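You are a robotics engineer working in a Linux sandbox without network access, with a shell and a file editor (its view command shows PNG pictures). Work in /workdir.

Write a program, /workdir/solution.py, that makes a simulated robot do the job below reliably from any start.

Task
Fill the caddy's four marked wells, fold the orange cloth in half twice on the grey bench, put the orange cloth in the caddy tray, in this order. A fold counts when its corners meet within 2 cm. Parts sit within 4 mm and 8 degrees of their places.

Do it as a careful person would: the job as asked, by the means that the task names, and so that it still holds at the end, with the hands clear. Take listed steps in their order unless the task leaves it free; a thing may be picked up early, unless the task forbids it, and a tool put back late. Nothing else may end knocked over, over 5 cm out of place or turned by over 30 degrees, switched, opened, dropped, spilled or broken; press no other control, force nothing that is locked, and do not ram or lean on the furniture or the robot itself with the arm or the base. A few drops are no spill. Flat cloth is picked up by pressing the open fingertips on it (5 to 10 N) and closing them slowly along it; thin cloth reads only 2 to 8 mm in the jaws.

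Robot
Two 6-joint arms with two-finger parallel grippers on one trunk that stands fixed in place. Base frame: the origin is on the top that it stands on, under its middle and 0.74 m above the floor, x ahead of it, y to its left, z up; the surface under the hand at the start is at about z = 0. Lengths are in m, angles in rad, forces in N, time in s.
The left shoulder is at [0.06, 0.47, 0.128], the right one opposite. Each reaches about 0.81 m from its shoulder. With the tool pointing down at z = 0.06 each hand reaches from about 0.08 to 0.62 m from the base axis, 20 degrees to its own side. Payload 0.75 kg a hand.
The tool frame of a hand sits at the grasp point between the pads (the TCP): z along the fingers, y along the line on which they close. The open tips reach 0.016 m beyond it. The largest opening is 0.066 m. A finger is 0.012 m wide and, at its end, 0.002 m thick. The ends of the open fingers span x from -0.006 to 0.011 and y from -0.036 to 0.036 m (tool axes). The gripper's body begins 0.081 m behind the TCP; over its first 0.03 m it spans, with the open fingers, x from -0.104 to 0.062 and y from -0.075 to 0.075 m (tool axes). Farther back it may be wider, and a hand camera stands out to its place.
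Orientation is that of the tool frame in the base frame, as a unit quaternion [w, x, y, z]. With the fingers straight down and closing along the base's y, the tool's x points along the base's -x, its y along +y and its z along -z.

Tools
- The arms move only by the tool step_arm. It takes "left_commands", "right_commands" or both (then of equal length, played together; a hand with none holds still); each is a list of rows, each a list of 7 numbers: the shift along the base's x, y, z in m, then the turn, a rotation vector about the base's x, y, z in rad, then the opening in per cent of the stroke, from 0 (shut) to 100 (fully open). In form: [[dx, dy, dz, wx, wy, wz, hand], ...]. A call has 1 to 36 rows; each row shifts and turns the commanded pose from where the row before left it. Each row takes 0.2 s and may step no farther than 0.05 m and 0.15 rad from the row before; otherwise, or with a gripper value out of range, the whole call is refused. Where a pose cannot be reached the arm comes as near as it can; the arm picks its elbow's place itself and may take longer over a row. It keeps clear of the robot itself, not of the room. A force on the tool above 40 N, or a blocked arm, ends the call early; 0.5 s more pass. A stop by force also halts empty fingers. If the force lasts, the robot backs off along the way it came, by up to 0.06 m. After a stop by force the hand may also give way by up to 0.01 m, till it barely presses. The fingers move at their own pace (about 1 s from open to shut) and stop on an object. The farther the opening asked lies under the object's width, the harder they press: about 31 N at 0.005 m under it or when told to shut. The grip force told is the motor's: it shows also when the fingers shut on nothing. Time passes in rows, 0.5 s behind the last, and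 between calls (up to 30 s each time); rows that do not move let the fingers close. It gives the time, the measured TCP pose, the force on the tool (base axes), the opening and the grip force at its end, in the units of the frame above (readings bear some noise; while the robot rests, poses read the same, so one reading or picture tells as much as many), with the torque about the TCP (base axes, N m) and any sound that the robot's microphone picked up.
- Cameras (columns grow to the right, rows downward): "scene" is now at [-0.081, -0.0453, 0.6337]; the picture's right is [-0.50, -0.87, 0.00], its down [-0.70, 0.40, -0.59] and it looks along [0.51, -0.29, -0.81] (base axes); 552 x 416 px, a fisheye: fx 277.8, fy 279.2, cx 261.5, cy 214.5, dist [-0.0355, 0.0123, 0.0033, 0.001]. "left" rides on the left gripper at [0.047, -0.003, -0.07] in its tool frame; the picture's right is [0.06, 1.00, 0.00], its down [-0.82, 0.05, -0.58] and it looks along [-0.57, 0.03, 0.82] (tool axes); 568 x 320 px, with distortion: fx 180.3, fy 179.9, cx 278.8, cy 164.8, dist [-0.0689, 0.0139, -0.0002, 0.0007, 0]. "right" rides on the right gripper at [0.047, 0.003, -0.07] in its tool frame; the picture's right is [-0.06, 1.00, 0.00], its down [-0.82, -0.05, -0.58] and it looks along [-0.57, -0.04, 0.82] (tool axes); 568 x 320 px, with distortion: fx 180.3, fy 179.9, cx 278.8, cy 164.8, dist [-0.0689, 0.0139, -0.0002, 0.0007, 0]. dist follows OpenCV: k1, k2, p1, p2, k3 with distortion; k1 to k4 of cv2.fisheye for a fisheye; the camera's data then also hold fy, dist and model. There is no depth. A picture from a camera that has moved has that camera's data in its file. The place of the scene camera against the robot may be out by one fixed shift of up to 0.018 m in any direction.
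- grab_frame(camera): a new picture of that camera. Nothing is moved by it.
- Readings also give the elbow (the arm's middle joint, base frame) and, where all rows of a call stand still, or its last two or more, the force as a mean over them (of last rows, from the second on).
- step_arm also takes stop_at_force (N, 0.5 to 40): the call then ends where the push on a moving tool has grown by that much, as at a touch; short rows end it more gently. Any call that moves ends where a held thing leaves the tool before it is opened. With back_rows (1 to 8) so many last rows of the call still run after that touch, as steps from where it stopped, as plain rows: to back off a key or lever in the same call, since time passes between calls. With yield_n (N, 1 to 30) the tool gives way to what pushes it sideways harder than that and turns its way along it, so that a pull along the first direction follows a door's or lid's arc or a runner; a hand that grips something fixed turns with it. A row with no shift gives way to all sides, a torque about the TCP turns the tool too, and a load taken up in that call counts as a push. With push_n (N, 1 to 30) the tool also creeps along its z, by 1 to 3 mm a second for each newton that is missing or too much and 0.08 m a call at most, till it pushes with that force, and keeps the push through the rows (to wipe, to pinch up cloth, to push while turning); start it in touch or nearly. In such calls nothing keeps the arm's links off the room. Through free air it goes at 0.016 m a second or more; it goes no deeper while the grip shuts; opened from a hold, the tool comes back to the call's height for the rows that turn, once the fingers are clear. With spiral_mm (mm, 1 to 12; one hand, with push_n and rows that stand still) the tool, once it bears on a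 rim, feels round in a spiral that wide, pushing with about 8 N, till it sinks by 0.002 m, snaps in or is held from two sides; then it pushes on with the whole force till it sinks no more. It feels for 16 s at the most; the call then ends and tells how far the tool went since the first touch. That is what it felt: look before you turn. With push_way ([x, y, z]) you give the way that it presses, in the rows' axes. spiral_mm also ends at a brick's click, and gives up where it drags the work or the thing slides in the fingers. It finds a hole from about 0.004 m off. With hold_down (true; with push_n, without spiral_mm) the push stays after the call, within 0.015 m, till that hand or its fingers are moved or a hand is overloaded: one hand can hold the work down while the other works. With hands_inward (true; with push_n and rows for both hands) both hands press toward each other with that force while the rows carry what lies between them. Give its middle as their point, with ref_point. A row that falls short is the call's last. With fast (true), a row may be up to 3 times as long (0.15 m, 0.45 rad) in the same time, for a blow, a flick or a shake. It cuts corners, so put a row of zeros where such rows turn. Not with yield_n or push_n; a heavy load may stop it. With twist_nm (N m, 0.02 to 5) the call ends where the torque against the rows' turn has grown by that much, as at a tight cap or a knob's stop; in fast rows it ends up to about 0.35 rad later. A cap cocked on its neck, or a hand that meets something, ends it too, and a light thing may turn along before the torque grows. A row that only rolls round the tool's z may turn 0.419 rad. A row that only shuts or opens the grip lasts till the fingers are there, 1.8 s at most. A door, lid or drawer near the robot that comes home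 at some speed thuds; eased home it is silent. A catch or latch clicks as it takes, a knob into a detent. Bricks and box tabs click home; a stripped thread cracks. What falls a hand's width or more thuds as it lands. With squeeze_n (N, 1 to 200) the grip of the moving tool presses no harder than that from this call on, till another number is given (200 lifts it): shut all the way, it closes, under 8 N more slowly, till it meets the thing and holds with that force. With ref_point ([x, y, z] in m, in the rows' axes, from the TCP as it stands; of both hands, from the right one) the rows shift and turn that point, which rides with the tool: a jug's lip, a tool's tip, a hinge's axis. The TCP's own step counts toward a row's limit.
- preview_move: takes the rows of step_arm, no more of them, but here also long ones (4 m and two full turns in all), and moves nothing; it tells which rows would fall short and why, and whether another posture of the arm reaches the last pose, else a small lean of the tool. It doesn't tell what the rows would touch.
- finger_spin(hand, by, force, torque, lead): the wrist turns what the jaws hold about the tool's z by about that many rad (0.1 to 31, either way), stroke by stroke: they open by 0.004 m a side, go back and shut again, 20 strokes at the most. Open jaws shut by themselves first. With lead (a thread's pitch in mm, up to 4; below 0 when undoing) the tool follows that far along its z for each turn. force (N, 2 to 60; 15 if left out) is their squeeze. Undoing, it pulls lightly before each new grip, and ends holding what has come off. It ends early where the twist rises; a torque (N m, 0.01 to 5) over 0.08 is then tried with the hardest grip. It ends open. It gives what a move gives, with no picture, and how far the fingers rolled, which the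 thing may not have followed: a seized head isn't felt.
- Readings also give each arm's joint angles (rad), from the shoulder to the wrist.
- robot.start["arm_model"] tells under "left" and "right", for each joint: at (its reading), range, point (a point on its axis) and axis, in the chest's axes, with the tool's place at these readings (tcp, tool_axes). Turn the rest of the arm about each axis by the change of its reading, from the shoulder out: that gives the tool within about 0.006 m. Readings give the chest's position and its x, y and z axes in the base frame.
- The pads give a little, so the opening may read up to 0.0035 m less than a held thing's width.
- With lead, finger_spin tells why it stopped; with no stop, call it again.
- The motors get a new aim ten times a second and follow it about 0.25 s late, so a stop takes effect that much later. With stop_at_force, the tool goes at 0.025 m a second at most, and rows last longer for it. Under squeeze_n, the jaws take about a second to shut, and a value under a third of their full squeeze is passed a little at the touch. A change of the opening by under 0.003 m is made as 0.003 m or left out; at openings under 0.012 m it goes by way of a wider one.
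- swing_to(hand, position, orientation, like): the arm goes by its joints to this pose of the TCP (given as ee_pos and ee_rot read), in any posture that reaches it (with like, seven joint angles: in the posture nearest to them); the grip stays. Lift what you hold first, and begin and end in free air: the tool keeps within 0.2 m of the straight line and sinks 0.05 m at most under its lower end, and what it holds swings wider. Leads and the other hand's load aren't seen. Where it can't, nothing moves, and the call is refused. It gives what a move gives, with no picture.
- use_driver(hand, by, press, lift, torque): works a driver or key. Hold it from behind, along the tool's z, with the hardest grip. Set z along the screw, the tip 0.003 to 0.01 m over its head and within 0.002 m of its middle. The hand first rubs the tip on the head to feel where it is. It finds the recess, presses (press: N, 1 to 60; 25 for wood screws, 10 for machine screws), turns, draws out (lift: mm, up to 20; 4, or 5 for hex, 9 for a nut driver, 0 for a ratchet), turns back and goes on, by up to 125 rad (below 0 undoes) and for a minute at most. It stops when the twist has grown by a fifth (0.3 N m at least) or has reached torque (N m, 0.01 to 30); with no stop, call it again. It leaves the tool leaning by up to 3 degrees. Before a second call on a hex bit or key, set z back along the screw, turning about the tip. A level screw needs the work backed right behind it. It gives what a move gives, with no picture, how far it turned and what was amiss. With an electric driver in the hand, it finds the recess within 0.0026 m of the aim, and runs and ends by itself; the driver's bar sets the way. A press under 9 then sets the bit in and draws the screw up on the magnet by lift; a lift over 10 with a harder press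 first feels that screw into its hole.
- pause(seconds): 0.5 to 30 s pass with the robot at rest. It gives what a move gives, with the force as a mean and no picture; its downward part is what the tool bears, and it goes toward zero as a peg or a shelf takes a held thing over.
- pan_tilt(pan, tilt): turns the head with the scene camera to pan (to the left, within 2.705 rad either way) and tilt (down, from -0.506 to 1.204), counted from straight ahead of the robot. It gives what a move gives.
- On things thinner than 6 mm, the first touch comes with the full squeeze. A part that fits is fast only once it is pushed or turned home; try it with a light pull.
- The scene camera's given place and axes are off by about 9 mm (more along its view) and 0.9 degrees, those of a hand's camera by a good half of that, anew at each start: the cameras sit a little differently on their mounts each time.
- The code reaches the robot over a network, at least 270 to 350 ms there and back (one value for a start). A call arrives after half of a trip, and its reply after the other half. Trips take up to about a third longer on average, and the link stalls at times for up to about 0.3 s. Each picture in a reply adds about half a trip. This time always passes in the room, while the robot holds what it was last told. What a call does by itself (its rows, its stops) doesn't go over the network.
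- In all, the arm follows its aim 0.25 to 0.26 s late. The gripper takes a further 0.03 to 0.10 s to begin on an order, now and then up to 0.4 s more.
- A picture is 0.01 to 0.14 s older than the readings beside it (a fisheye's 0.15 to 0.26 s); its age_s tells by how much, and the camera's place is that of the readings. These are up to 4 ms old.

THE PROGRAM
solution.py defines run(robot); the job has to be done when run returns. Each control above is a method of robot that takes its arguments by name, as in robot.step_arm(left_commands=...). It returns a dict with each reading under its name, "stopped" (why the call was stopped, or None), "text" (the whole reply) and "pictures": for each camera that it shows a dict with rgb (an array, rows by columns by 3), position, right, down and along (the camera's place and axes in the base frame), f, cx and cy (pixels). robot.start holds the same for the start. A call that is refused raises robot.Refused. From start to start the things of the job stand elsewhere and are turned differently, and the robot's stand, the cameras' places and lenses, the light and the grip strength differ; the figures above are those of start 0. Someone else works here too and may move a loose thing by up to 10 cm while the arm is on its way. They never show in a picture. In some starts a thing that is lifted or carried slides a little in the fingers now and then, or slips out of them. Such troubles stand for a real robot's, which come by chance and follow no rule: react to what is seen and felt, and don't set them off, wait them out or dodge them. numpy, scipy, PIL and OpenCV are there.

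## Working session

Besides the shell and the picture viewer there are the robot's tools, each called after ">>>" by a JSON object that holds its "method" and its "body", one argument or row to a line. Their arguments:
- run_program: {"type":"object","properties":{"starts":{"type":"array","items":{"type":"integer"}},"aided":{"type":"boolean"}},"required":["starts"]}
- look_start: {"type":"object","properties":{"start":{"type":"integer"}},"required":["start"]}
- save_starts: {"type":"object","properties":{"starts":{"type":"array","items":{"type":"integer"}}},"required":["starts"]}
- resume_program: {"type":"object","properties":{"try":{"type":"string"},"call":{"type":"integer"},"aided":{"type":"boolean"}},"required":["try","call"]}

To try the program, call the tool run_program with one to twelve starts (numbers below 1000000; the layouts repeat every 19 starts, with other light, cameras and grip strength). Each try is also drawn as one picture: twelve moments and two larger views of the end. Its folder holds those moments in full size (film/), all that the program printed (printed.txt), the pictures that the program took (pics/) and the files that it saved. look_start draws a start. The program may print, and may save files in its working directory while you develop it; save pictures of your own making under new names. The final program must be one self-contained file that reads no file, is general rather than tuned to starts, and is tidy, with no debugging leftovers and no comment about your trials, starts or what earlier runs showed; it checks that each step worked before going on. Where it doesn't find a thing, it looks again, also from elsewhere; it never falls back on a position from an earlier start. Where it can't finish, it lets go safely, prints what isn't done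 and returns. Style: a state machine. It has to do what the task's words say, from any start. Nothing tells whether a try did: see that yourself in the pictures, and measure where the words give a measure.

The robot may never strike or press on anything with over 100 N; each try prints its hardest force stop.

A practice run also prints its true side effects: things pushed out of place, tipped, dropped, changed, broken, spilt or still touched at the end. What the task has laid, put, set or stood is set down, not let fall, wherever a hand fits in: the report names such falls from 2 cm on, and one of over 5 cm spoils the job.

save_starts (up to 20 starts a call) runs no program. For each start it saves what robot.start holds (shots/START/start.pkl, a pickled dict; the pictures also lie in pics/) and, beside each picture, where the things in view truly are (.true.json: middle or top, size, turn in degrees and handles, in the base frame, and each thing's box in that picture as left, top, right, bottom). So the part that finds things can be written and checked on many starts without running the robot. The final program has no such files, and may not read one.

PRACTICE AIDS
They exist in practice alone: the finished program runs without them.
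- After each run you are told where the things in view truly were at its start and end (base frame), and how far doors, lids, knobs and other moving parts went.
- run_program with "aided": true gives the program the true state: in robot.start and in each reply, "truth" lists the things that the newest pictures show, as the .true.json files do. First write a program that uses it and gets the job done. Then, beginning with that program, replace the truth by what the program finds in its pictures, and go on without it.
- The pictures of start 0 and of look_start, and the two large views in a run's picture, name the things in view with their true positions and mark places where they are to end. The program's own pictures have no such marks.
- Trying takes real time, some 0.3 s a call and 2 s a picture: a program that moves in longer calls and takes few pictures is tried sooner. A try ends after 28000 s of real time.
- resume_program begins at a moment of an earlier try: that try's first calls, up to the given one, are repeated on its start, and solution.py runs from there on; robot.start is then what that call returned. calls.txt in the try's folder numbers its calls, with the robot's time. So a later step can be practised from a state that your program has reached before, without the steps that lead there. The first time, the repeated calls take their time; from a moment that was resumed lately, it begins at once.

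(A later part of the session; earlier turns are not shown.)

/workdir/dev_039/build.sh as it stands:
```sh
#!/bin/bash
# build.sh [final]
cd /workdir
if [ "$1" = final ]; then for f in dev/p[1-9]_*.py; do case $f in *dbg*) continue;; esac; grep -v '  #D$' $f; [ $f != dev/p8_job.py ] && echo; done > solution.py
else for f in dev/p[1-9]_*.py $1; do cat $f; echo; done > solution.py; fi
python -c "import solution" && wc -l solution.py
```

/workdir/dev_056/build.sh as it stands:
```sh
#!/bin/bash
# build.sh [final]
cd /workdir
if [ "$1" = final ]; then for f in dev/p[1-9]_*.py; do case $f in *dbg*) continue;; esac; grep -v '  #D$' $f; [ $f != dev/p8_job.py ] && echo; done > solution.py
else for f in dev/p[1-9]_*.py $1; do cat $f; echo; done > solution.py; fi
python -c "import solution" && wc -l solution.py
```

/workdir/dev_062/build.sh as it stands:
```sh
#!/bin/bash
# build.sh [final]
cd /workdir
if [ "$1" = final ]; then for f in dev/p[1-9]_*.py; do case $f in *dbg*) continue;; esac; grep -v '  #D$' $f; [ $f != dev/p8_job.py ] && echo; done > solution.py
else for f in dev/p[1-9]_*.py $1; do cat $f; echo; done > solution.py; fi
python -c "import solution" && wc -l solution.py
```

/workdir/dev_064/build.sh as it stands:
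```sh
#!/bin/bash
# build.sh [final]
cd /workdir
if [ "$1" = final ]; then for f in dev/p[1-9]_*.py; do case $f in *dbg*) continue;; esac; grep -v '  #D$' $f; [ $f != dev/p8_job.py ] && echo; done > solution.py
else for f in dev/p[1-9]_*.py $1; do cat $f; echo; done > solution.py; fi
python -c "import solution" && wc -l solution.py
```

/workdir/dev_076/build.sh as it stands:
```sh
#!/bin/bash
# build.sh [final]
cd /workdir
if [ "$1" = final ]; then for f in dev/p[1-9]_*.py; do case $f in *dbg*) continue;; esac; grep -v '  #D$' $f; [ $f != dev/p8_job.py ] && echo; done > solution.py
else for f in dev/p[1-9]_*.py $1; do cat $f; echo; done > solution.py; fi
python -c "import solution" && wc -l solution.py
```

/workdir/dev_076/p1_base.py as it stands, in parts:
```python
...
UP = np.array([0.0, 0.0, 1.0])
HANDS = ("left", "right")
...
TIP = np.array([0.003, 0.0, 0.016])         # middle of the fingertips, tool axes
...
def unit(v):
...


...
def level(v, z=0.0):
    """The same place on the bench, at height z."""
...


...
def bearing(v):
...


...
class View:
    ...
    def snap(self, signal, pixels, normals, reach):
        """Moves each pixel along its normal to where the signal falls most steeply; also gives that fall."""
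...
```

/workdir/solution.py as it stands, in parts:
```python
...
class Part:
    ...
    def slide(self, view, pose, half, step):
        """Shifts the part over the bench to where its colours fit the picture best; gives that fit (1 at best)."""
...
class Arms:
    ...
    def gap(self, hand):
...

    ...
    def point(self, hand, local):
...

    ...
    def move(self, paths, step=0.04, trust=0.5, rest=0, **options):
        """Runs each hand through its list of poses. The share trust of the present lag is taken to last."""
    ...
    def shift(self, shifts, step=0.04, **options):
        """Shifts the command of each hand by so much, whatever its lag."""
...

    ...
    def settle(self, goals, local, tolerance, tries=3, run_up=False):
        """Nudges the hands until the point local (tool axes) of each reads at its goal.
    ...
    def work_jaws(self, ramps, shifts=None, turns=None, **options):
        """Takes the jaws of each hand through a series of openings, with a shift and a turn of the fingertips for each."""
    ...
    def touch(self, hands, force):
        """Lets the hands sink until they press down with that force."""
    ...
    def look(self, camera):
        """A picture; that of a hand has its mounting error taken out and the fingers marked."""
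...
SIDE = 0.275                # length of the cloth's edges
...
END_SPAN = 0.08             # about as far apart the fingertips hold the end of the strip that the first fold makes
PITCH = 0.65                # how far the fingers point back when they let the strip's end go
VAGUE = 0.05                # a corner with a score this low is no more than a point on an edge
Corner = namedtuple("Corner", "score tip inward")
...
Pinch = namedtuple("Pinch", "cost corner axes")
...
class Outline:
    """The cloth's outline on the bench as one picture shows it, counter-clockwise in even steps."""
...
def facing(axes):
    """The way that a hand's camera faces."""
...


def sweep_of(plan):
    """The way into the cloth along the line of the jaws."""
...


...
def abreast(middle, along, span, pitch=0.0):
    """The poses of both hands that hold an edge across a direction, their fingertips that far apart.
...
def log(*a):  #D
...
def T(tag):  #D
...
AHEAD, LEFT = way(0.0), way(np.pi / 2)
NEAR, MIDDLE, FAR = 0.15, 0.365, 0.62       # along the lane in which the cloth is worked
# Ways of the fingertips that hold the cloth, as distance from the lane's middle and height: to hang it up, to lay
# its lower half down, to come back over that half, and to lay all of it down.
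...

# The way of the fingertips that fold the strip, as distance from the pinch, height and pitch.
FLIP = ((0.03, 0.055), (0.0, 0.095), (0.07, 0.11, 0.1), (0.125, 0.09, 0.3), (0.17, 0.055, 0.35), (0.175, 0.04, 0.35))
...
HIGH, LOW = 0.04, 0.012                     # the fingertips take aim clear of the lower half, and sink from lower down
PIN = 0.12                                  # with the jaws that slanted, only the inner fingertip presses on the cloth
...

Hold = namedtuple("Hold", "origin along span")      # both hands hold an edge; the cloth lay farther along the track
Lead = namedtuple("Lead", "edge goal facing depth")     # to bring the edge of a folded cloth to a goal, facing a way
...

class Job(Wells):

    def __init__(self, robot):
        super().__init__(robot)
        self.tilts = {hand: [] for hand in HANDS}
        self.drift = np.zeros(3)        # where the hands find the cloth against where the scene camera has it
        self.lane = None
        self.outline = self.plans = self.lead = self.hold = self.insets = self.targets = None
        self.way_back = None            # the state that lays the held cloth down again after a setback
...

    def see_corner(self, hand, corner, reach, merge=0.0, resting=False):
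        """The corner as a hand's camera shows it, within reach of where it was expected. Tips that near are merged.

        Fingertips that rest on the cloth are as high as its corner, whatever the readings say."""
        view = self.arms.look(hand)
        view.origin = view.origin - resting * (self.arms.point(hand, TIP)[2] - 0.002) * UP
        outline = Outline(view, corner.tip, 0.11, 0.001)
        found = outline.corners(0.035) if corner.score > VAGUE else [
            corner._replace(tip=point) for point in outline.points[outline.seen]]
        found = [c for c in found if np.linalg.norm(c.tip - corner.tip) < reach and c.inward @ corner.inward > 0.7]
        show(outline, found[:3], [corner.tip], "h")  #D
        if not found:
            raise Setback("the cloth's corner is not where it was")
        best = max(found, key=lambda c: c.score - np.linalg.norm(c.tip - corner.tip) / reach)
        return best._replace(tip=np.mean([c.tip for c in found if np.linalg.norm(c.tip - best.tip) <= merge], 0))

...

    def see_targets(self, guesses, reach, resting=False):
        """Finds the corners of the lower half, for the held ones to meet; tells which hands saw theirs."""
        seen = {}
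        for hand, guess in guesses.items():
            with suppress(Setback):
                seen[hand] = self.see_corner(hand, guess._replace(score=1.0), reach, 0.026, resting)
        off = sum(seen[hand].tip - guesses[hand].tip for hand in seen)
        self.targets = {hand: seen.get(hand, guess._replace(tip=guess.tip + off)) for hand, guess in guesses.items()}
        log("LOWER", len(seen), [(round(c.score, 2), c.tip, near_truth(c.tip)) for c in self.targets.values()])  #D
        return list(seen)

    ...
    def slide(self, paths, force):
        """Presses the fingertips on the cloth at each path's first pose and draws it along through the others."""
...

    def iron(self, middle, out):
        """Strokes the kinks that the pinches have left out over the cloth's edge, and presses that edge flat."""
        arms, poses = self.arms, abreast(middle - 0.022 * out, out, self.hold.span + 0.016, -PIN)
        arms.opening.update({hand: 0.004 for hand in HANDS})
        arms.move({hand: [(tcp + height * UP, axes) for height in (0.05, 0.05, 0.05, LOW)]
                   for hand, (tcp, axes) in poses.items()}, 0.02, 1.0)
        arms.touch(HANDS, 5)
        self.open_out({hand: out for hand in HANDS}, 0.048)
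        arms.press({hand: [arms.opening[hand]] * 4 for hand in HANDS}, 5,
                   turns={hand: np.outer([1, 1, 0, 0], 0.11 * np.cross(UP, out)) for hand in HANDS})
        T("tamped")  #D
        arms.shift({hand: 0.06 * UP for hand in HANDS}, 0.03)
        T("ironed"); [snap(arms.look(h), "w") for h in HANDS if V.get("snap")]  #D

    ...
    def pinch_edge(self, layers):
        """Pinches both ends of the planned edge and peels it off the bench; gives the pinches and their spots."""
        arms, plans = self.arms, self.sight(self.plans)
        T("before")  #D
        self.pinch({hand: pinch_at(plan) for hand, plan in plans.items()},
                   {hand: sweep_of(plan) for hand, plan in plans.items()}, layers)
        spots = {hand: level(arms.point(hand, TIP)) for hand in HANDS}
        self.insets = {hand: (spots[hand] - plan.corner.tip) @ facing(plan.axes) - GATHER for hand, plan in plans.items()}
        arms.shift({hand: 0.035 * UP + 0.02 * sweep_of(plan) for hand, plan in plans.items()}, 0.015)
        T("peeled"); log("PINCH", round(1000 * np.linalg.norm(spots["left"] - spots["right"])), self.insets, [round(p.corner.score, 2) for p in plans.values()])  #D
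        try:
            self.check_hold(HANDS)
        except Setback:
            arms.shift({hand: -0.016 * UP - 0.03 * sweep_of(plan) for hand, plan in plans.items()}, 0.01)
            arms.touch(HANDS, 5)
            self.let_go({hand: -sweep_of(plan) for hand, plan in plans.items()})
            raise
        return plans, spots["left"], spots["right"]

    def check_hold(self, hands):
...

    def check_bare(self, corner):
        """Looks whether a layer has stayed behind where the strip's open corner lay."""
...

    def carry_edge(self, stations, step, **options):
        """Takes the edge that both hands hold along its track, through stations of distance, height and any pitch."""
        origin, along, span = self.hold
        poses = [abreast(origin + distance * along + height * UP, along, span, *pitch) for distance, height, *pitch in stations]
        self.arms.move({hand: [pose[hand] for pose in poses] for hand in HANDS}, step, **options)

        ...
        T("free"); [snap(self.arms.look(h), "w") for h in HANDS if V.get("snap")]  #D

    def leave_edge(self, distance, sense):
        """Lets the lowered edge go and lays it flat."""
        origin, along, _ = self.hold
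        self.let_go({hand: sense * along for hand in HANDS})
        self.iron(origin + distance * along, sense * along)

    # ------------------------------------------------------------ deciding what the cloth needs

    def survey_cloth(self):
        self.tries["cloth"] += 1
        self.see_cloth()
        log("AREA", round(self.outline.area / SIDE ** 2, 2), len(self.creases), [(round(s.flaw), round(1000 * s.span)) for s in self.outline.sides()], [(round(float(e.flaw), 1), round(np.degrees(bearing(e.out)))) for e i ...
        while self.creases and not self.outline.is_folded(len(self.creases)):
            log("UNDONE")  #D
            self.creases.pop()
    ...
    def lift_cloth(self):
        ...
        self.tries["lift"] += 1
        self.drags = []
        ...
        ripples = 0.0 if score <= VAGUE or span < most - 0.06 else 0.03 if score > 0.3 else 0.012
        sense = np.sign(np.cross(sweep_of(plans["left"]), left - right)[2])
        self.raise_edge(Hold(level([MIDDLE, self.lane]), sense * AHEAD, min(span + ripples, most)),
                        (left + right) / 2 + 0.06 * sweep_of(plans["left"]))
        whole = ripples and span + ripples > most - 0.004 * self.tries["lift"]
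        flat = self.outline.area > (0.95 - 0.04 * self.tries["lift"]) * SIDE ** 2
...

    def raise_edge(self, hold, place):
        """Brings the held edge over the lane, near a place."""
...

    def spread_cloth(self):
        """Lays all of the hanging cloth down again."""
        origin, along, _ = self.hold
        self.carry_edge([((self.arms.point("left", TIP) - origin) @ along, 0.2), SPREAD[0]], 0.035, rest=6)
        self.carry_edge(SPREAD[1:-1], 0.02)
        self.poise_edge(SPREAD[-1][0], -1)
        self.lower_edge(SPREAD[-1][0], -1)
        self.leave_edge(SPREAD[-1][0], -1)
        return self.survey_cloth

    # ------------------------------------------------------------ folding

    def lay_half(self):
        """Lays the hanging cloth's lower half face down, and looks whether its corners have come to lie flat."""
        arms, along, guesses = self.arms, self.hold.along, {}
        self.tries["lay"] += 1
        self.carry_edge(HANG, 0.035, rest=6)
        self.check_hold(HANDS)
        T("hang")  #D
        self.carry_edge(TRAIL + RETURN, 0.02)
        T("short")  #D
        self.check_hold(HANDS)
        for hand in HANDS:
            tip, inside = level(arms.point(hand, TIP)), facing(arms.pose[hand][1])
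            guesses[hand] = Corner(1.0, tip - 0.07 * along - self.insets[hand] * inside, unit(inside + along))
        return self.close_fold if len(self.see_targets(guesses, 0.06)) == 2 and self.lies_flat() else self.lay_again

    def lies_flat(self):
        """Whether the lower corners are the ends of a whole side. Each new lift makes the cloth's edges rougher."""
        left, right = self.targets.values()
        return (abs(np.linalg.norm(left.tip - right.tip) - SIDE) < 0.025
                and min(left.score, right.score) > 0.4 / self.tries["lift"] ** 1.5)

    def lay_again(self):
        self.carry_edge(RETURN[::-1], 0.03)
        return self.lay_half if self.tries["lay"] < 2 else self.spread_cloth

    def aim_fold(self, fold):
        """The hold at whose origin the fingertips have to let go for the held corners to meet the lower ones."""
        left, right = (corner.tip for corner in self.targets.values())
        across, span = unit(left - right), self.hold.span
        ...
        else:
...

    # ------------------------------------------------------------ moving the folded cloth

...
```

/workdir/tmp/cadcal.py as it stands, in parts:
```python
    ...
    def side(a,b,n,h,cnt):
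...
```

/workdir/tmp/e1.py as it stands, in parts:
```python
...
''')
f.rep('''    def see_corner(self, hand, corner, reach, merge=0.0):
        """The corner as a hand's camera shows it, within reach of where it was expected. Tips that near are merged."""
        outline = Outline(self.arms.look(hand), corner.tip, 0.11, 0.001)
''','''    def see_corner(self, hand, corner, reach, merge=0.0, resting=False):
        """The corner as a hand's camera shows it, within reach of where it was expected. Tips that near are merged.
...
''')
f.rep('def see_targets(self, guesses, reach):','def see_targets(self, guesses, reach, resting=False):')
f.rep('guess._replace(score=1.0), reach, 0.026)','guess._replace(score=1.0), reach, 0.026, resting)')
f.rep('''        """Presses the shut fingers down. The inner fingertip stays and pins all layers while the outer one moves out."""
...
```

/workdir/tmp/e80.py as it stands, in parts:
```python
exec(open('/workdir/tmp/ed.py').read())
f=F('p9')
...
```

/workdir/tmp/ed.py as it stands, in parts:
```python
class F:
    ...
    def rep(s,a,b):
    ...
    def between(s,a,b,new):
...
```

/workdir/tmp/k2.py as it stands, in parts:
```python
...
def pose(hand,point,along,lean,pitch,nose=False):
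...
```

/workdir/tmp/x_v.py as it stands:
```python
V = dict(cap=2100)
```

```bash
cd /workdir; cp -r dev dev_080; cat > tmp/e81.py <<'EOF'
exec(open('/workdir/tmp/ed.py').read())
f=F('p9')
f.between('# Ways of the fingertips that hold','STOW = ','''# Ways of the fingertips that hold the cloth, as distance from the lane's middle toward the robot and height:
# to hang it up, to lay its lower half down, and to lay all of it down.
HANG = ((0.175, 0.31), (0.175, 0.29))
TRAIL = ((0.175, 0.27), (0.115, 0.24), (0.025, 0.215), (-0.075, 0.125), (-0.115, 0.11), (-0.075, 0.105))
SPREAD = ((-0.175, 0.31), (-0.175, 0.27), (-0.055, 0.22), (0.07, 0.08))
''')
f.between('# The way of the fingertips that fold the strip','PIN = ','''FLIP = ((0.03, 0.055), (0.0, 0.095), (0.07, 0.105))     # the same from the pinch, to raise half of the strip
# The last of the way, with the fingers' pitch. It is shallow enough for the cloth to come down taut.
LANDING = ((-0.063, 0.062, 0.3), (-0.027, 0.032, PITCH), (0.0, 0.016, PITCH))
GATHER = 0.004                              # how far a pinch draws a corner in
UNROLL = 0.037                              # how far a pinched edge unrolls from the fingertips
ASIDE = 0.006                               # a top layer is laid that far to the left, as what follows draws it back
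''')
f.between('Hold = namedtuple','class Job','''Hold = namedtuple("Hold", "origin along span")      # both hands hold an edge across a track
Lead = namedtuple("Lead", "edge goal facing depth")     # to bring the edge of a folded cloth to a goal, facing a way


''')
f.rep('''    def see_corner(self, hand, corner, reach, merge=0.0, resting=False):
        """The corner as a hand's camera shows it, within reach of where it was expected. Tips that near are merged.

        Fingertips that rest on the cloth are as high as its corner, whatever the readings say."""
        view = self.arms.look(hand)
        view.origin = view.origin - resting * (self.arms.point(hand, TIP)[2] - 0.002) * UP
        outline = Outline(view, corner.tip, 0.11, 0.001)
''','''    def see_corner(self, hand, corner, reach, merge=0.0):
        """The corner as a hand's camera shows it, within reach of where it was expected. Tips that near are merged."""
        outline = Outline(self.arms.look(hand), corner.tip, 0.11, 0.001)
''')
f.rep('def see_targets(self, guesses, reach, resting=False):','def see_targets(self, guesses, reach):')
f.rep('reach, 0.026, resting)','reach, 0.026)')
f.rep('''        self.targets = {hand: seen.get(hand, guess._replace(tip=guess.tip + off)) for hand, guess in guesses.items()}
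''','''        self.targets = {hand: seen.get(hand, guess._replace(tip=guess.tip + off)) for hand, guess in guesses.items()}
        log("SEEN", list(seen))  #D
''')
f.between('    def iron(self','        arms.opening.update({hand: 0.004','''    def iron(self, hold):
        """Strokes the kinks that the pinches have left out over the cloth's edge, and presses that edge flat."""
        arms, (middle, out, span) = self.arms, hold
        poses = abreast(middle - 0.022 * out, out, span + 0.016, -PIN)
''')
f.rep('(0.05, 0.05, 0.05, LOW)','(0.05, 0.05, 0.05, 0.012)')
f.rep('''            arms.shift({hand: -0.016 * UP - 0.03 * sweep_of(plan) for hand, plan in plans.items()}, 0.01)
            arms.touch(HANDS, 5)
''','''            arms.shift({hand: -0.016 * UP - 0.03 * sweep_of(plan) for hand, plan in plans.items()}, 0.01)
''')
f.between('    def carry_edge(self','    # ------------------------------------------------------------ deciding','''    def carry_edge(self, hold, stations, step, **options):
        """Takes the edge that both hands hold along a track, through stations of distance, height and any pitch."""
        origin, along, span = hold
        poses = [abreast(origin + distance * along + height * UP, along, span, *pitch) for distance, height, *pitch in stations]
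        self.arms.move({hand: [pose[hand] for pose in poses] for hand in HANDS}, step, **options)

    def let_go(self, outs):
        """Opens each pinch and draws the fingers back; the outer one unrolls the cloth's edge as it goes."""
        arms, self.way_back = self.arms, None
        jaws = {hand: arms.aim[hand][1][:, 1] * np.sign(arms.aim[hand][1][:, 1] @ out) for hand, out in outs.items()}
        arms.work_jaws({hand: [0.012, 0.024, 0.036] for hand in outs},
                       {hand: np.tile(-0.002 * jaws[hand], (3, 1)) for hand in outs})
        T("parted")  #D
        arms.shift({hand: 0.05 * np.cross(jaws[hand], np.cross(UP, out)) for hand, out in outs.items()}, 0.02)
        T("free"); [snap(self.arms.look(h), "w") for h in HANDS if V.get("snap")]  #D

    def lay_edge(self, hold, stations):
        """Brings the held edge down to a track's origin through these stations, lets it go and lays it flat."""
        arms = self.arms
        self.carry_edge(hold, stations, 0.01, trust=1.0)
        arms.settle({hand: tcp + axes @ TIP for hand, (tcp, axes) in arms.aim.items()}, TIP, np.array([0.003, 0.003, 0.004]), 2)
        T("down"); log("  tips", [self.arms.point(h, TIP) for h in HANDS], [self.arms.gap(h) for h in HANDS])  #D
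        self.let_go({hand: hold.along for hand in HANDS})
        self.iron(hold)

''')
f.between('        sense = np.sign(np.cross(sweep_of','        whole = ripples','''        self.hold = Hold(level([MIDDLE, self.lane]), -AHEAD, min(span + ripples, most))
        self.way_back, self.tries["lay"] = self.spread_cloth, 0
        place = (left + right) / 2 + 0.06 * sweep_of(plans["left"])
        self.carry_edge(self.hold, [(np.clip(MIDDLE - place[0], -0.12, 0.12), 0.18)], 0.025)
''')
f.between('    def raise_edge(self','    # ------------------------------------------------------------ moving the folded','''    def spread_cloth(self):
        """Lays all of the hanging cloth down again."""
        origin, along, span = hold = self.hold
        self.carry_edge(hold, [((self.arms.point("left", TIP) - origin) @ along, 0.2), SPREAD[0]], 0.035, rest=6)
        self.carry_edge(hold, SPREAD[1:], 0.02)
        self.lay_edge(Hold(origin + 0.13 * along, along, span), LANDING[1:])
        return self.survey_cloth

    # ------------------------------------------------------------ folding

    def guess_targets(self, distance):
        """Where the corners of the lower half should be, if they are that far ahead of the fingertips."""
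        along, guesses = self.hold.along, {}
        for hand in HANDS:
            tip, inside = level(self.arms.point(hand, TIP)), facing(self.arms.pose[hand][1])
            guesses[hand] = Corner(1.0, tip + distance * along - self.insets[hand] * inside, unit(inside - along))
        return guesses

    def lay_half(self):
        """Lays the hanging cloth's lower half on the bench, and looks whether its corners have come to lie flat."""
        self.tries["lay"] += 1
        self.carry_edge(self.hold, HANG, 0.035, rest=6)
        self.check_hold(HANDS)
        T("hang")  #D
        self.carry_edge(self.hold, TRAIL, 0.02)
        T("short"); log("  tips", [self.arms.point(h, TIP) for h in HANDS])  #D
        self.check_hold(HANDS)
        if len(self.see_targets(self.guess_targets(0.14), 0.06)) == 2 and self.lies_flat():
            return self.close_fold
        return self.lay_half if self.tries["lay"] < 2 else self.spread_cloth

    def lies_flat(self):
        """Whether the lower corners are the ends of a whole side. Each new lift makes the cloth's edges rougher."""
        left, right = self.targets.values()
        return (abs(np.linalg.norm(left.tip - right.tip) - SIDE) < 0.03
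                and min(left.score, right.score) > 0.4 / self.tries["lift"] ** 1.5)

    def aim_fold(self):
        """The hold at whose origin the fingertips have to let go for the held corners to meet the lower ones.

        The strip may trail askew from the hands; these then have to arrive as their own mirror image."""
        (origin, along, span), (left, right) = self.hold, (corner.tip for corner in self.targets.values())
        axis = unit((left + right) / 2 - origin)
        along = 2 * (along @ axis) * axis - along if self.creases else unit(np.cross(right - left, UP))
        across = np.cross(UP, along) * np.sign(along[0])
        by_left = left - (self.insets["left"] + span / 2) * across
        by_right = right + (self.insets["right"] + span / 2) * across
        middle = by_left if self.creases else (by_left + by_right) / 2
        log("AIM", (1000 * middle).round(), round(np.degrees(bearing(along))))  #D
        return Hold(middle + ASIDE * across - UNROLL * along, along, span)

    def close_fold(self):
        """Lays the held corners on those of the lower half, which is watched on the way, as it may slide."""
        for station, reach in zip(LANDING, (0.05, 0.03)):
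            self.carry_edge(self.aim_fold(), [station], 0.012, trust=1.0)
            T("high"); log("  tips", [self.arms.point(h, TIP) for h in HANDS])  #D
            self.check_hold(HANDS)
            self.see_targets(self.targets, reach)
        hold = self.aim_fold()
        self.lay_edge(hold, LANDING[-1:])
        self.creases.append(-hold.along)
        T("FOLD%d" % len(self.creases)); [snap(self.arms.look(h), "w") for h in HANDS]  #D
        if V.get("stop") == len(self.creases): return None  #D
        return self.survey_cloth

    def lift_strip(self):
        """Takes the strip up by both corners of its near end, with both layers."""
        end = self.lead.edge
        along, poses = -end.out, abreast(end.middle, -end.out, END_SPAN)
        self.plans = {hand: Pinch(0.0, corner, poses[hand][1]) for hand, corner in zip(HANDS, (end.left, end.right))}
        plans, left, right = self.pinch_edge(2)
        self.hold, self.way_back = Hold((left + right) / 2, along, np.linalg.norm(left - right)), self.lay_strip
        self.carry_edge(self.hold, [(0.035, 0.045)], 0.02)
        T("up")  #D
        self.check_hold(HANDS)
        self.check_bare(plans["left"].corner)
        return self.raise_strip

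    def lay_strip(self):
        """Takes the strip's end back down."""
        origin, along, span = self.hold
        self.lay_edge(Hold(origin - 0.01 * along, -along, span), [(-0.04, 0.05), (0.0, 0.016)])
        return self.survey_cloth

    def raise_strip(self):
        """Draws the strip toward the robot, raises its held half, and looks for its other end."""
        origin, along, span = self.hold
        self.hold = Hold(origin + (NEAR - origin[0]) * along, along, span)
        self.carry_edge(self.hold, FLIP, 0.02)
        T("over"); log("  tips", [self.arms.point(h, TIP) for h in HANDS])  #D
        self.see_targets(self.guess_targets(0.143), 0.06)
        return self.close_fold

''')
F('p5').rep("when they let the strip's end go","when they let an edge go")
EOF
python tmp/e81.py; grep -n "HIGH\|LOW\b\|RETURN\|tips_of\|FIRST\|SECOND\|sense" dev/p*.py;  echo 'V = dict(cap=2100)' > tmp/x_v.py; dev/build.sh tmp/x_v.py; python - <<'EOF'
import ast,builtins
src=open('/workdir/solution.py').read(); t=ast.parse(src)
import solution as S
names={n.id for n in ast.walk(t) if isinstance(n,ast.Name) and isinstance(n.ctx,ast.Load)}
stored={n.id for n in ast.walk(t) if isinstance(n,ast.Name) and not isinstance(n.ctx,ast.Load)}|{a.arg for n in ast.walk(t) if isinstance(n,ast.arguments) for a in n.args+n.kwonlyargs+[x for x in (n.vararg,n.kwarg) if x]}
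print([n for n in names if n not in stored and not hasattr(S,n) and not hasattr(builtins,n)])
attrs={n.attr for n in ast.walk(t) if isinstance(n,ast.Attribute) and isinstance(n.value,ast.Name) and n.value.id=='self' and isinstance(n.ctx,ast.Load)}
st={n.attr for n in ast.walk(t) if isinstance(n,ast.Attribute) and not isinstance(n.ctx,ast.Load)}|{n.name for n in ast.walk(t) if isinstance(n,ast.FunctionDef)}
print(attrs-st)
EOF
grep -n "def within_reach" -A22 dev/p1_base.py; grep -n "def reachable" -A12 dev/p1_base.py
```

```text
2135 solution.py
['upright', 'call', 'setback', 'mean_of', 'fit']
{'HALF_X', 'STEP', 'FLOOR', 'TOP', 'RADII', 'HALF_Y', 'WALL', 'BLOCK_Y', 'WELLS'}
90:def within_reach(hand, point, axes, span=0.592):
91-    """The pose, with the fingers leant outward as far as the arm needs to get to the point."""
92-    out = point - SHOULDER[hand]
93-    for _ in range(30):
94-        if np.linalg.norm(out - WRIST_TO_TCP * axes[:, 2]) > span:
95-            axes = turn(0.04 * np.cross(axes[:, 2], unit(out))) @ axes
96-    return point, axes
97-
98-
99-# ---------------------------------------------------------------- pictures
100-
101-# hue range in degrees, least saturation, range of brightness (the bench has 1)
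102-COLOURS = {
103-    "teal": (178, 201, 0.25, 0.0, 1.2),
104-    "blue": (203, 222, 0.30, 0.3, 1.6),
105-    "green": (115, 155, 0.30, 0.25, 1.4),
106-    "red": (-10, 13, 0.35, 0.3, 1.5),
107-    "brown": (12, 40, 0.22, 0.15, 0.66),
108-    "orange": (16, 38, 0.30, 0.15, 2.0),
109-}
110-
111-
112-class View:
76:def reachable(hand, point, axes, span=0.585):
77-    """Whether the arm holds this pose elbow-up, clear of its joint limits and of a straight wrist."""
78-    wrist = point - WRIST_TO_TCP * axes[:, 2] - SHOULDER[hand]
79-    reach = np.linalg.norm(wrist)
80-    past_pole = np.clip(-SHOULDER[hand][:2] @ wrist[:2] / (wrist[:2] @ wrist[:2]), 0, 1) * wrist + SHOULDER[hand]
81-    if not 0.17 < reach < span or np.linalg.norm(past_pole[:2]) < 0.11:
82-        return False
83-    slope = np.arctan2(np.hypot(wrist[0], wrist[1]), wrist[2])
84-    fore = slope + np.arccos((FOREARM ** 2 + reach ** 2 - UPPER_ARM ** 2) / (2 * FOREARM * reach))
85-    m = (turn(bearing(wrist) * UP) @ turn([0, fore, 0])).T @ axes
86-    roll, pitch, spin = np.arctan2(m[1, 2], m[0, 2]), lean_of(-m), np.arctan2(m[2, 1], -m[2, 0])
87-    return abs(bearing(wrist)) < 2.2 and abs(roll) < 1.5 and 0.25 < pitch < 2.1 and abs(spin) < 2.85
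88-
```

```bash
cd /workdir; cat > tmp/e81b.py <<'EOF'
exec(open('/workdir/tmp/ed.py').read())
f=F('p9')
f.rep('''        self.lay_edge(hold, LANDING[-1:])
        self.creases.append(-hold.along)
''','''        self.creases.append(-hold.along)
        self.lay_edge(hold, LANDING[-1:])
''')
f.rep('(-0.055, 0.22), (0.07, 0.08))','(-0.075, 0.22), (0.06, 0.07))')
f.rep('origin + 0.13 * along','origin + 0.135 * along')
EOF
python tmp/e81b.py; dev/build.sh tmp/x_v.py
```

```text
2135 solution.py
```

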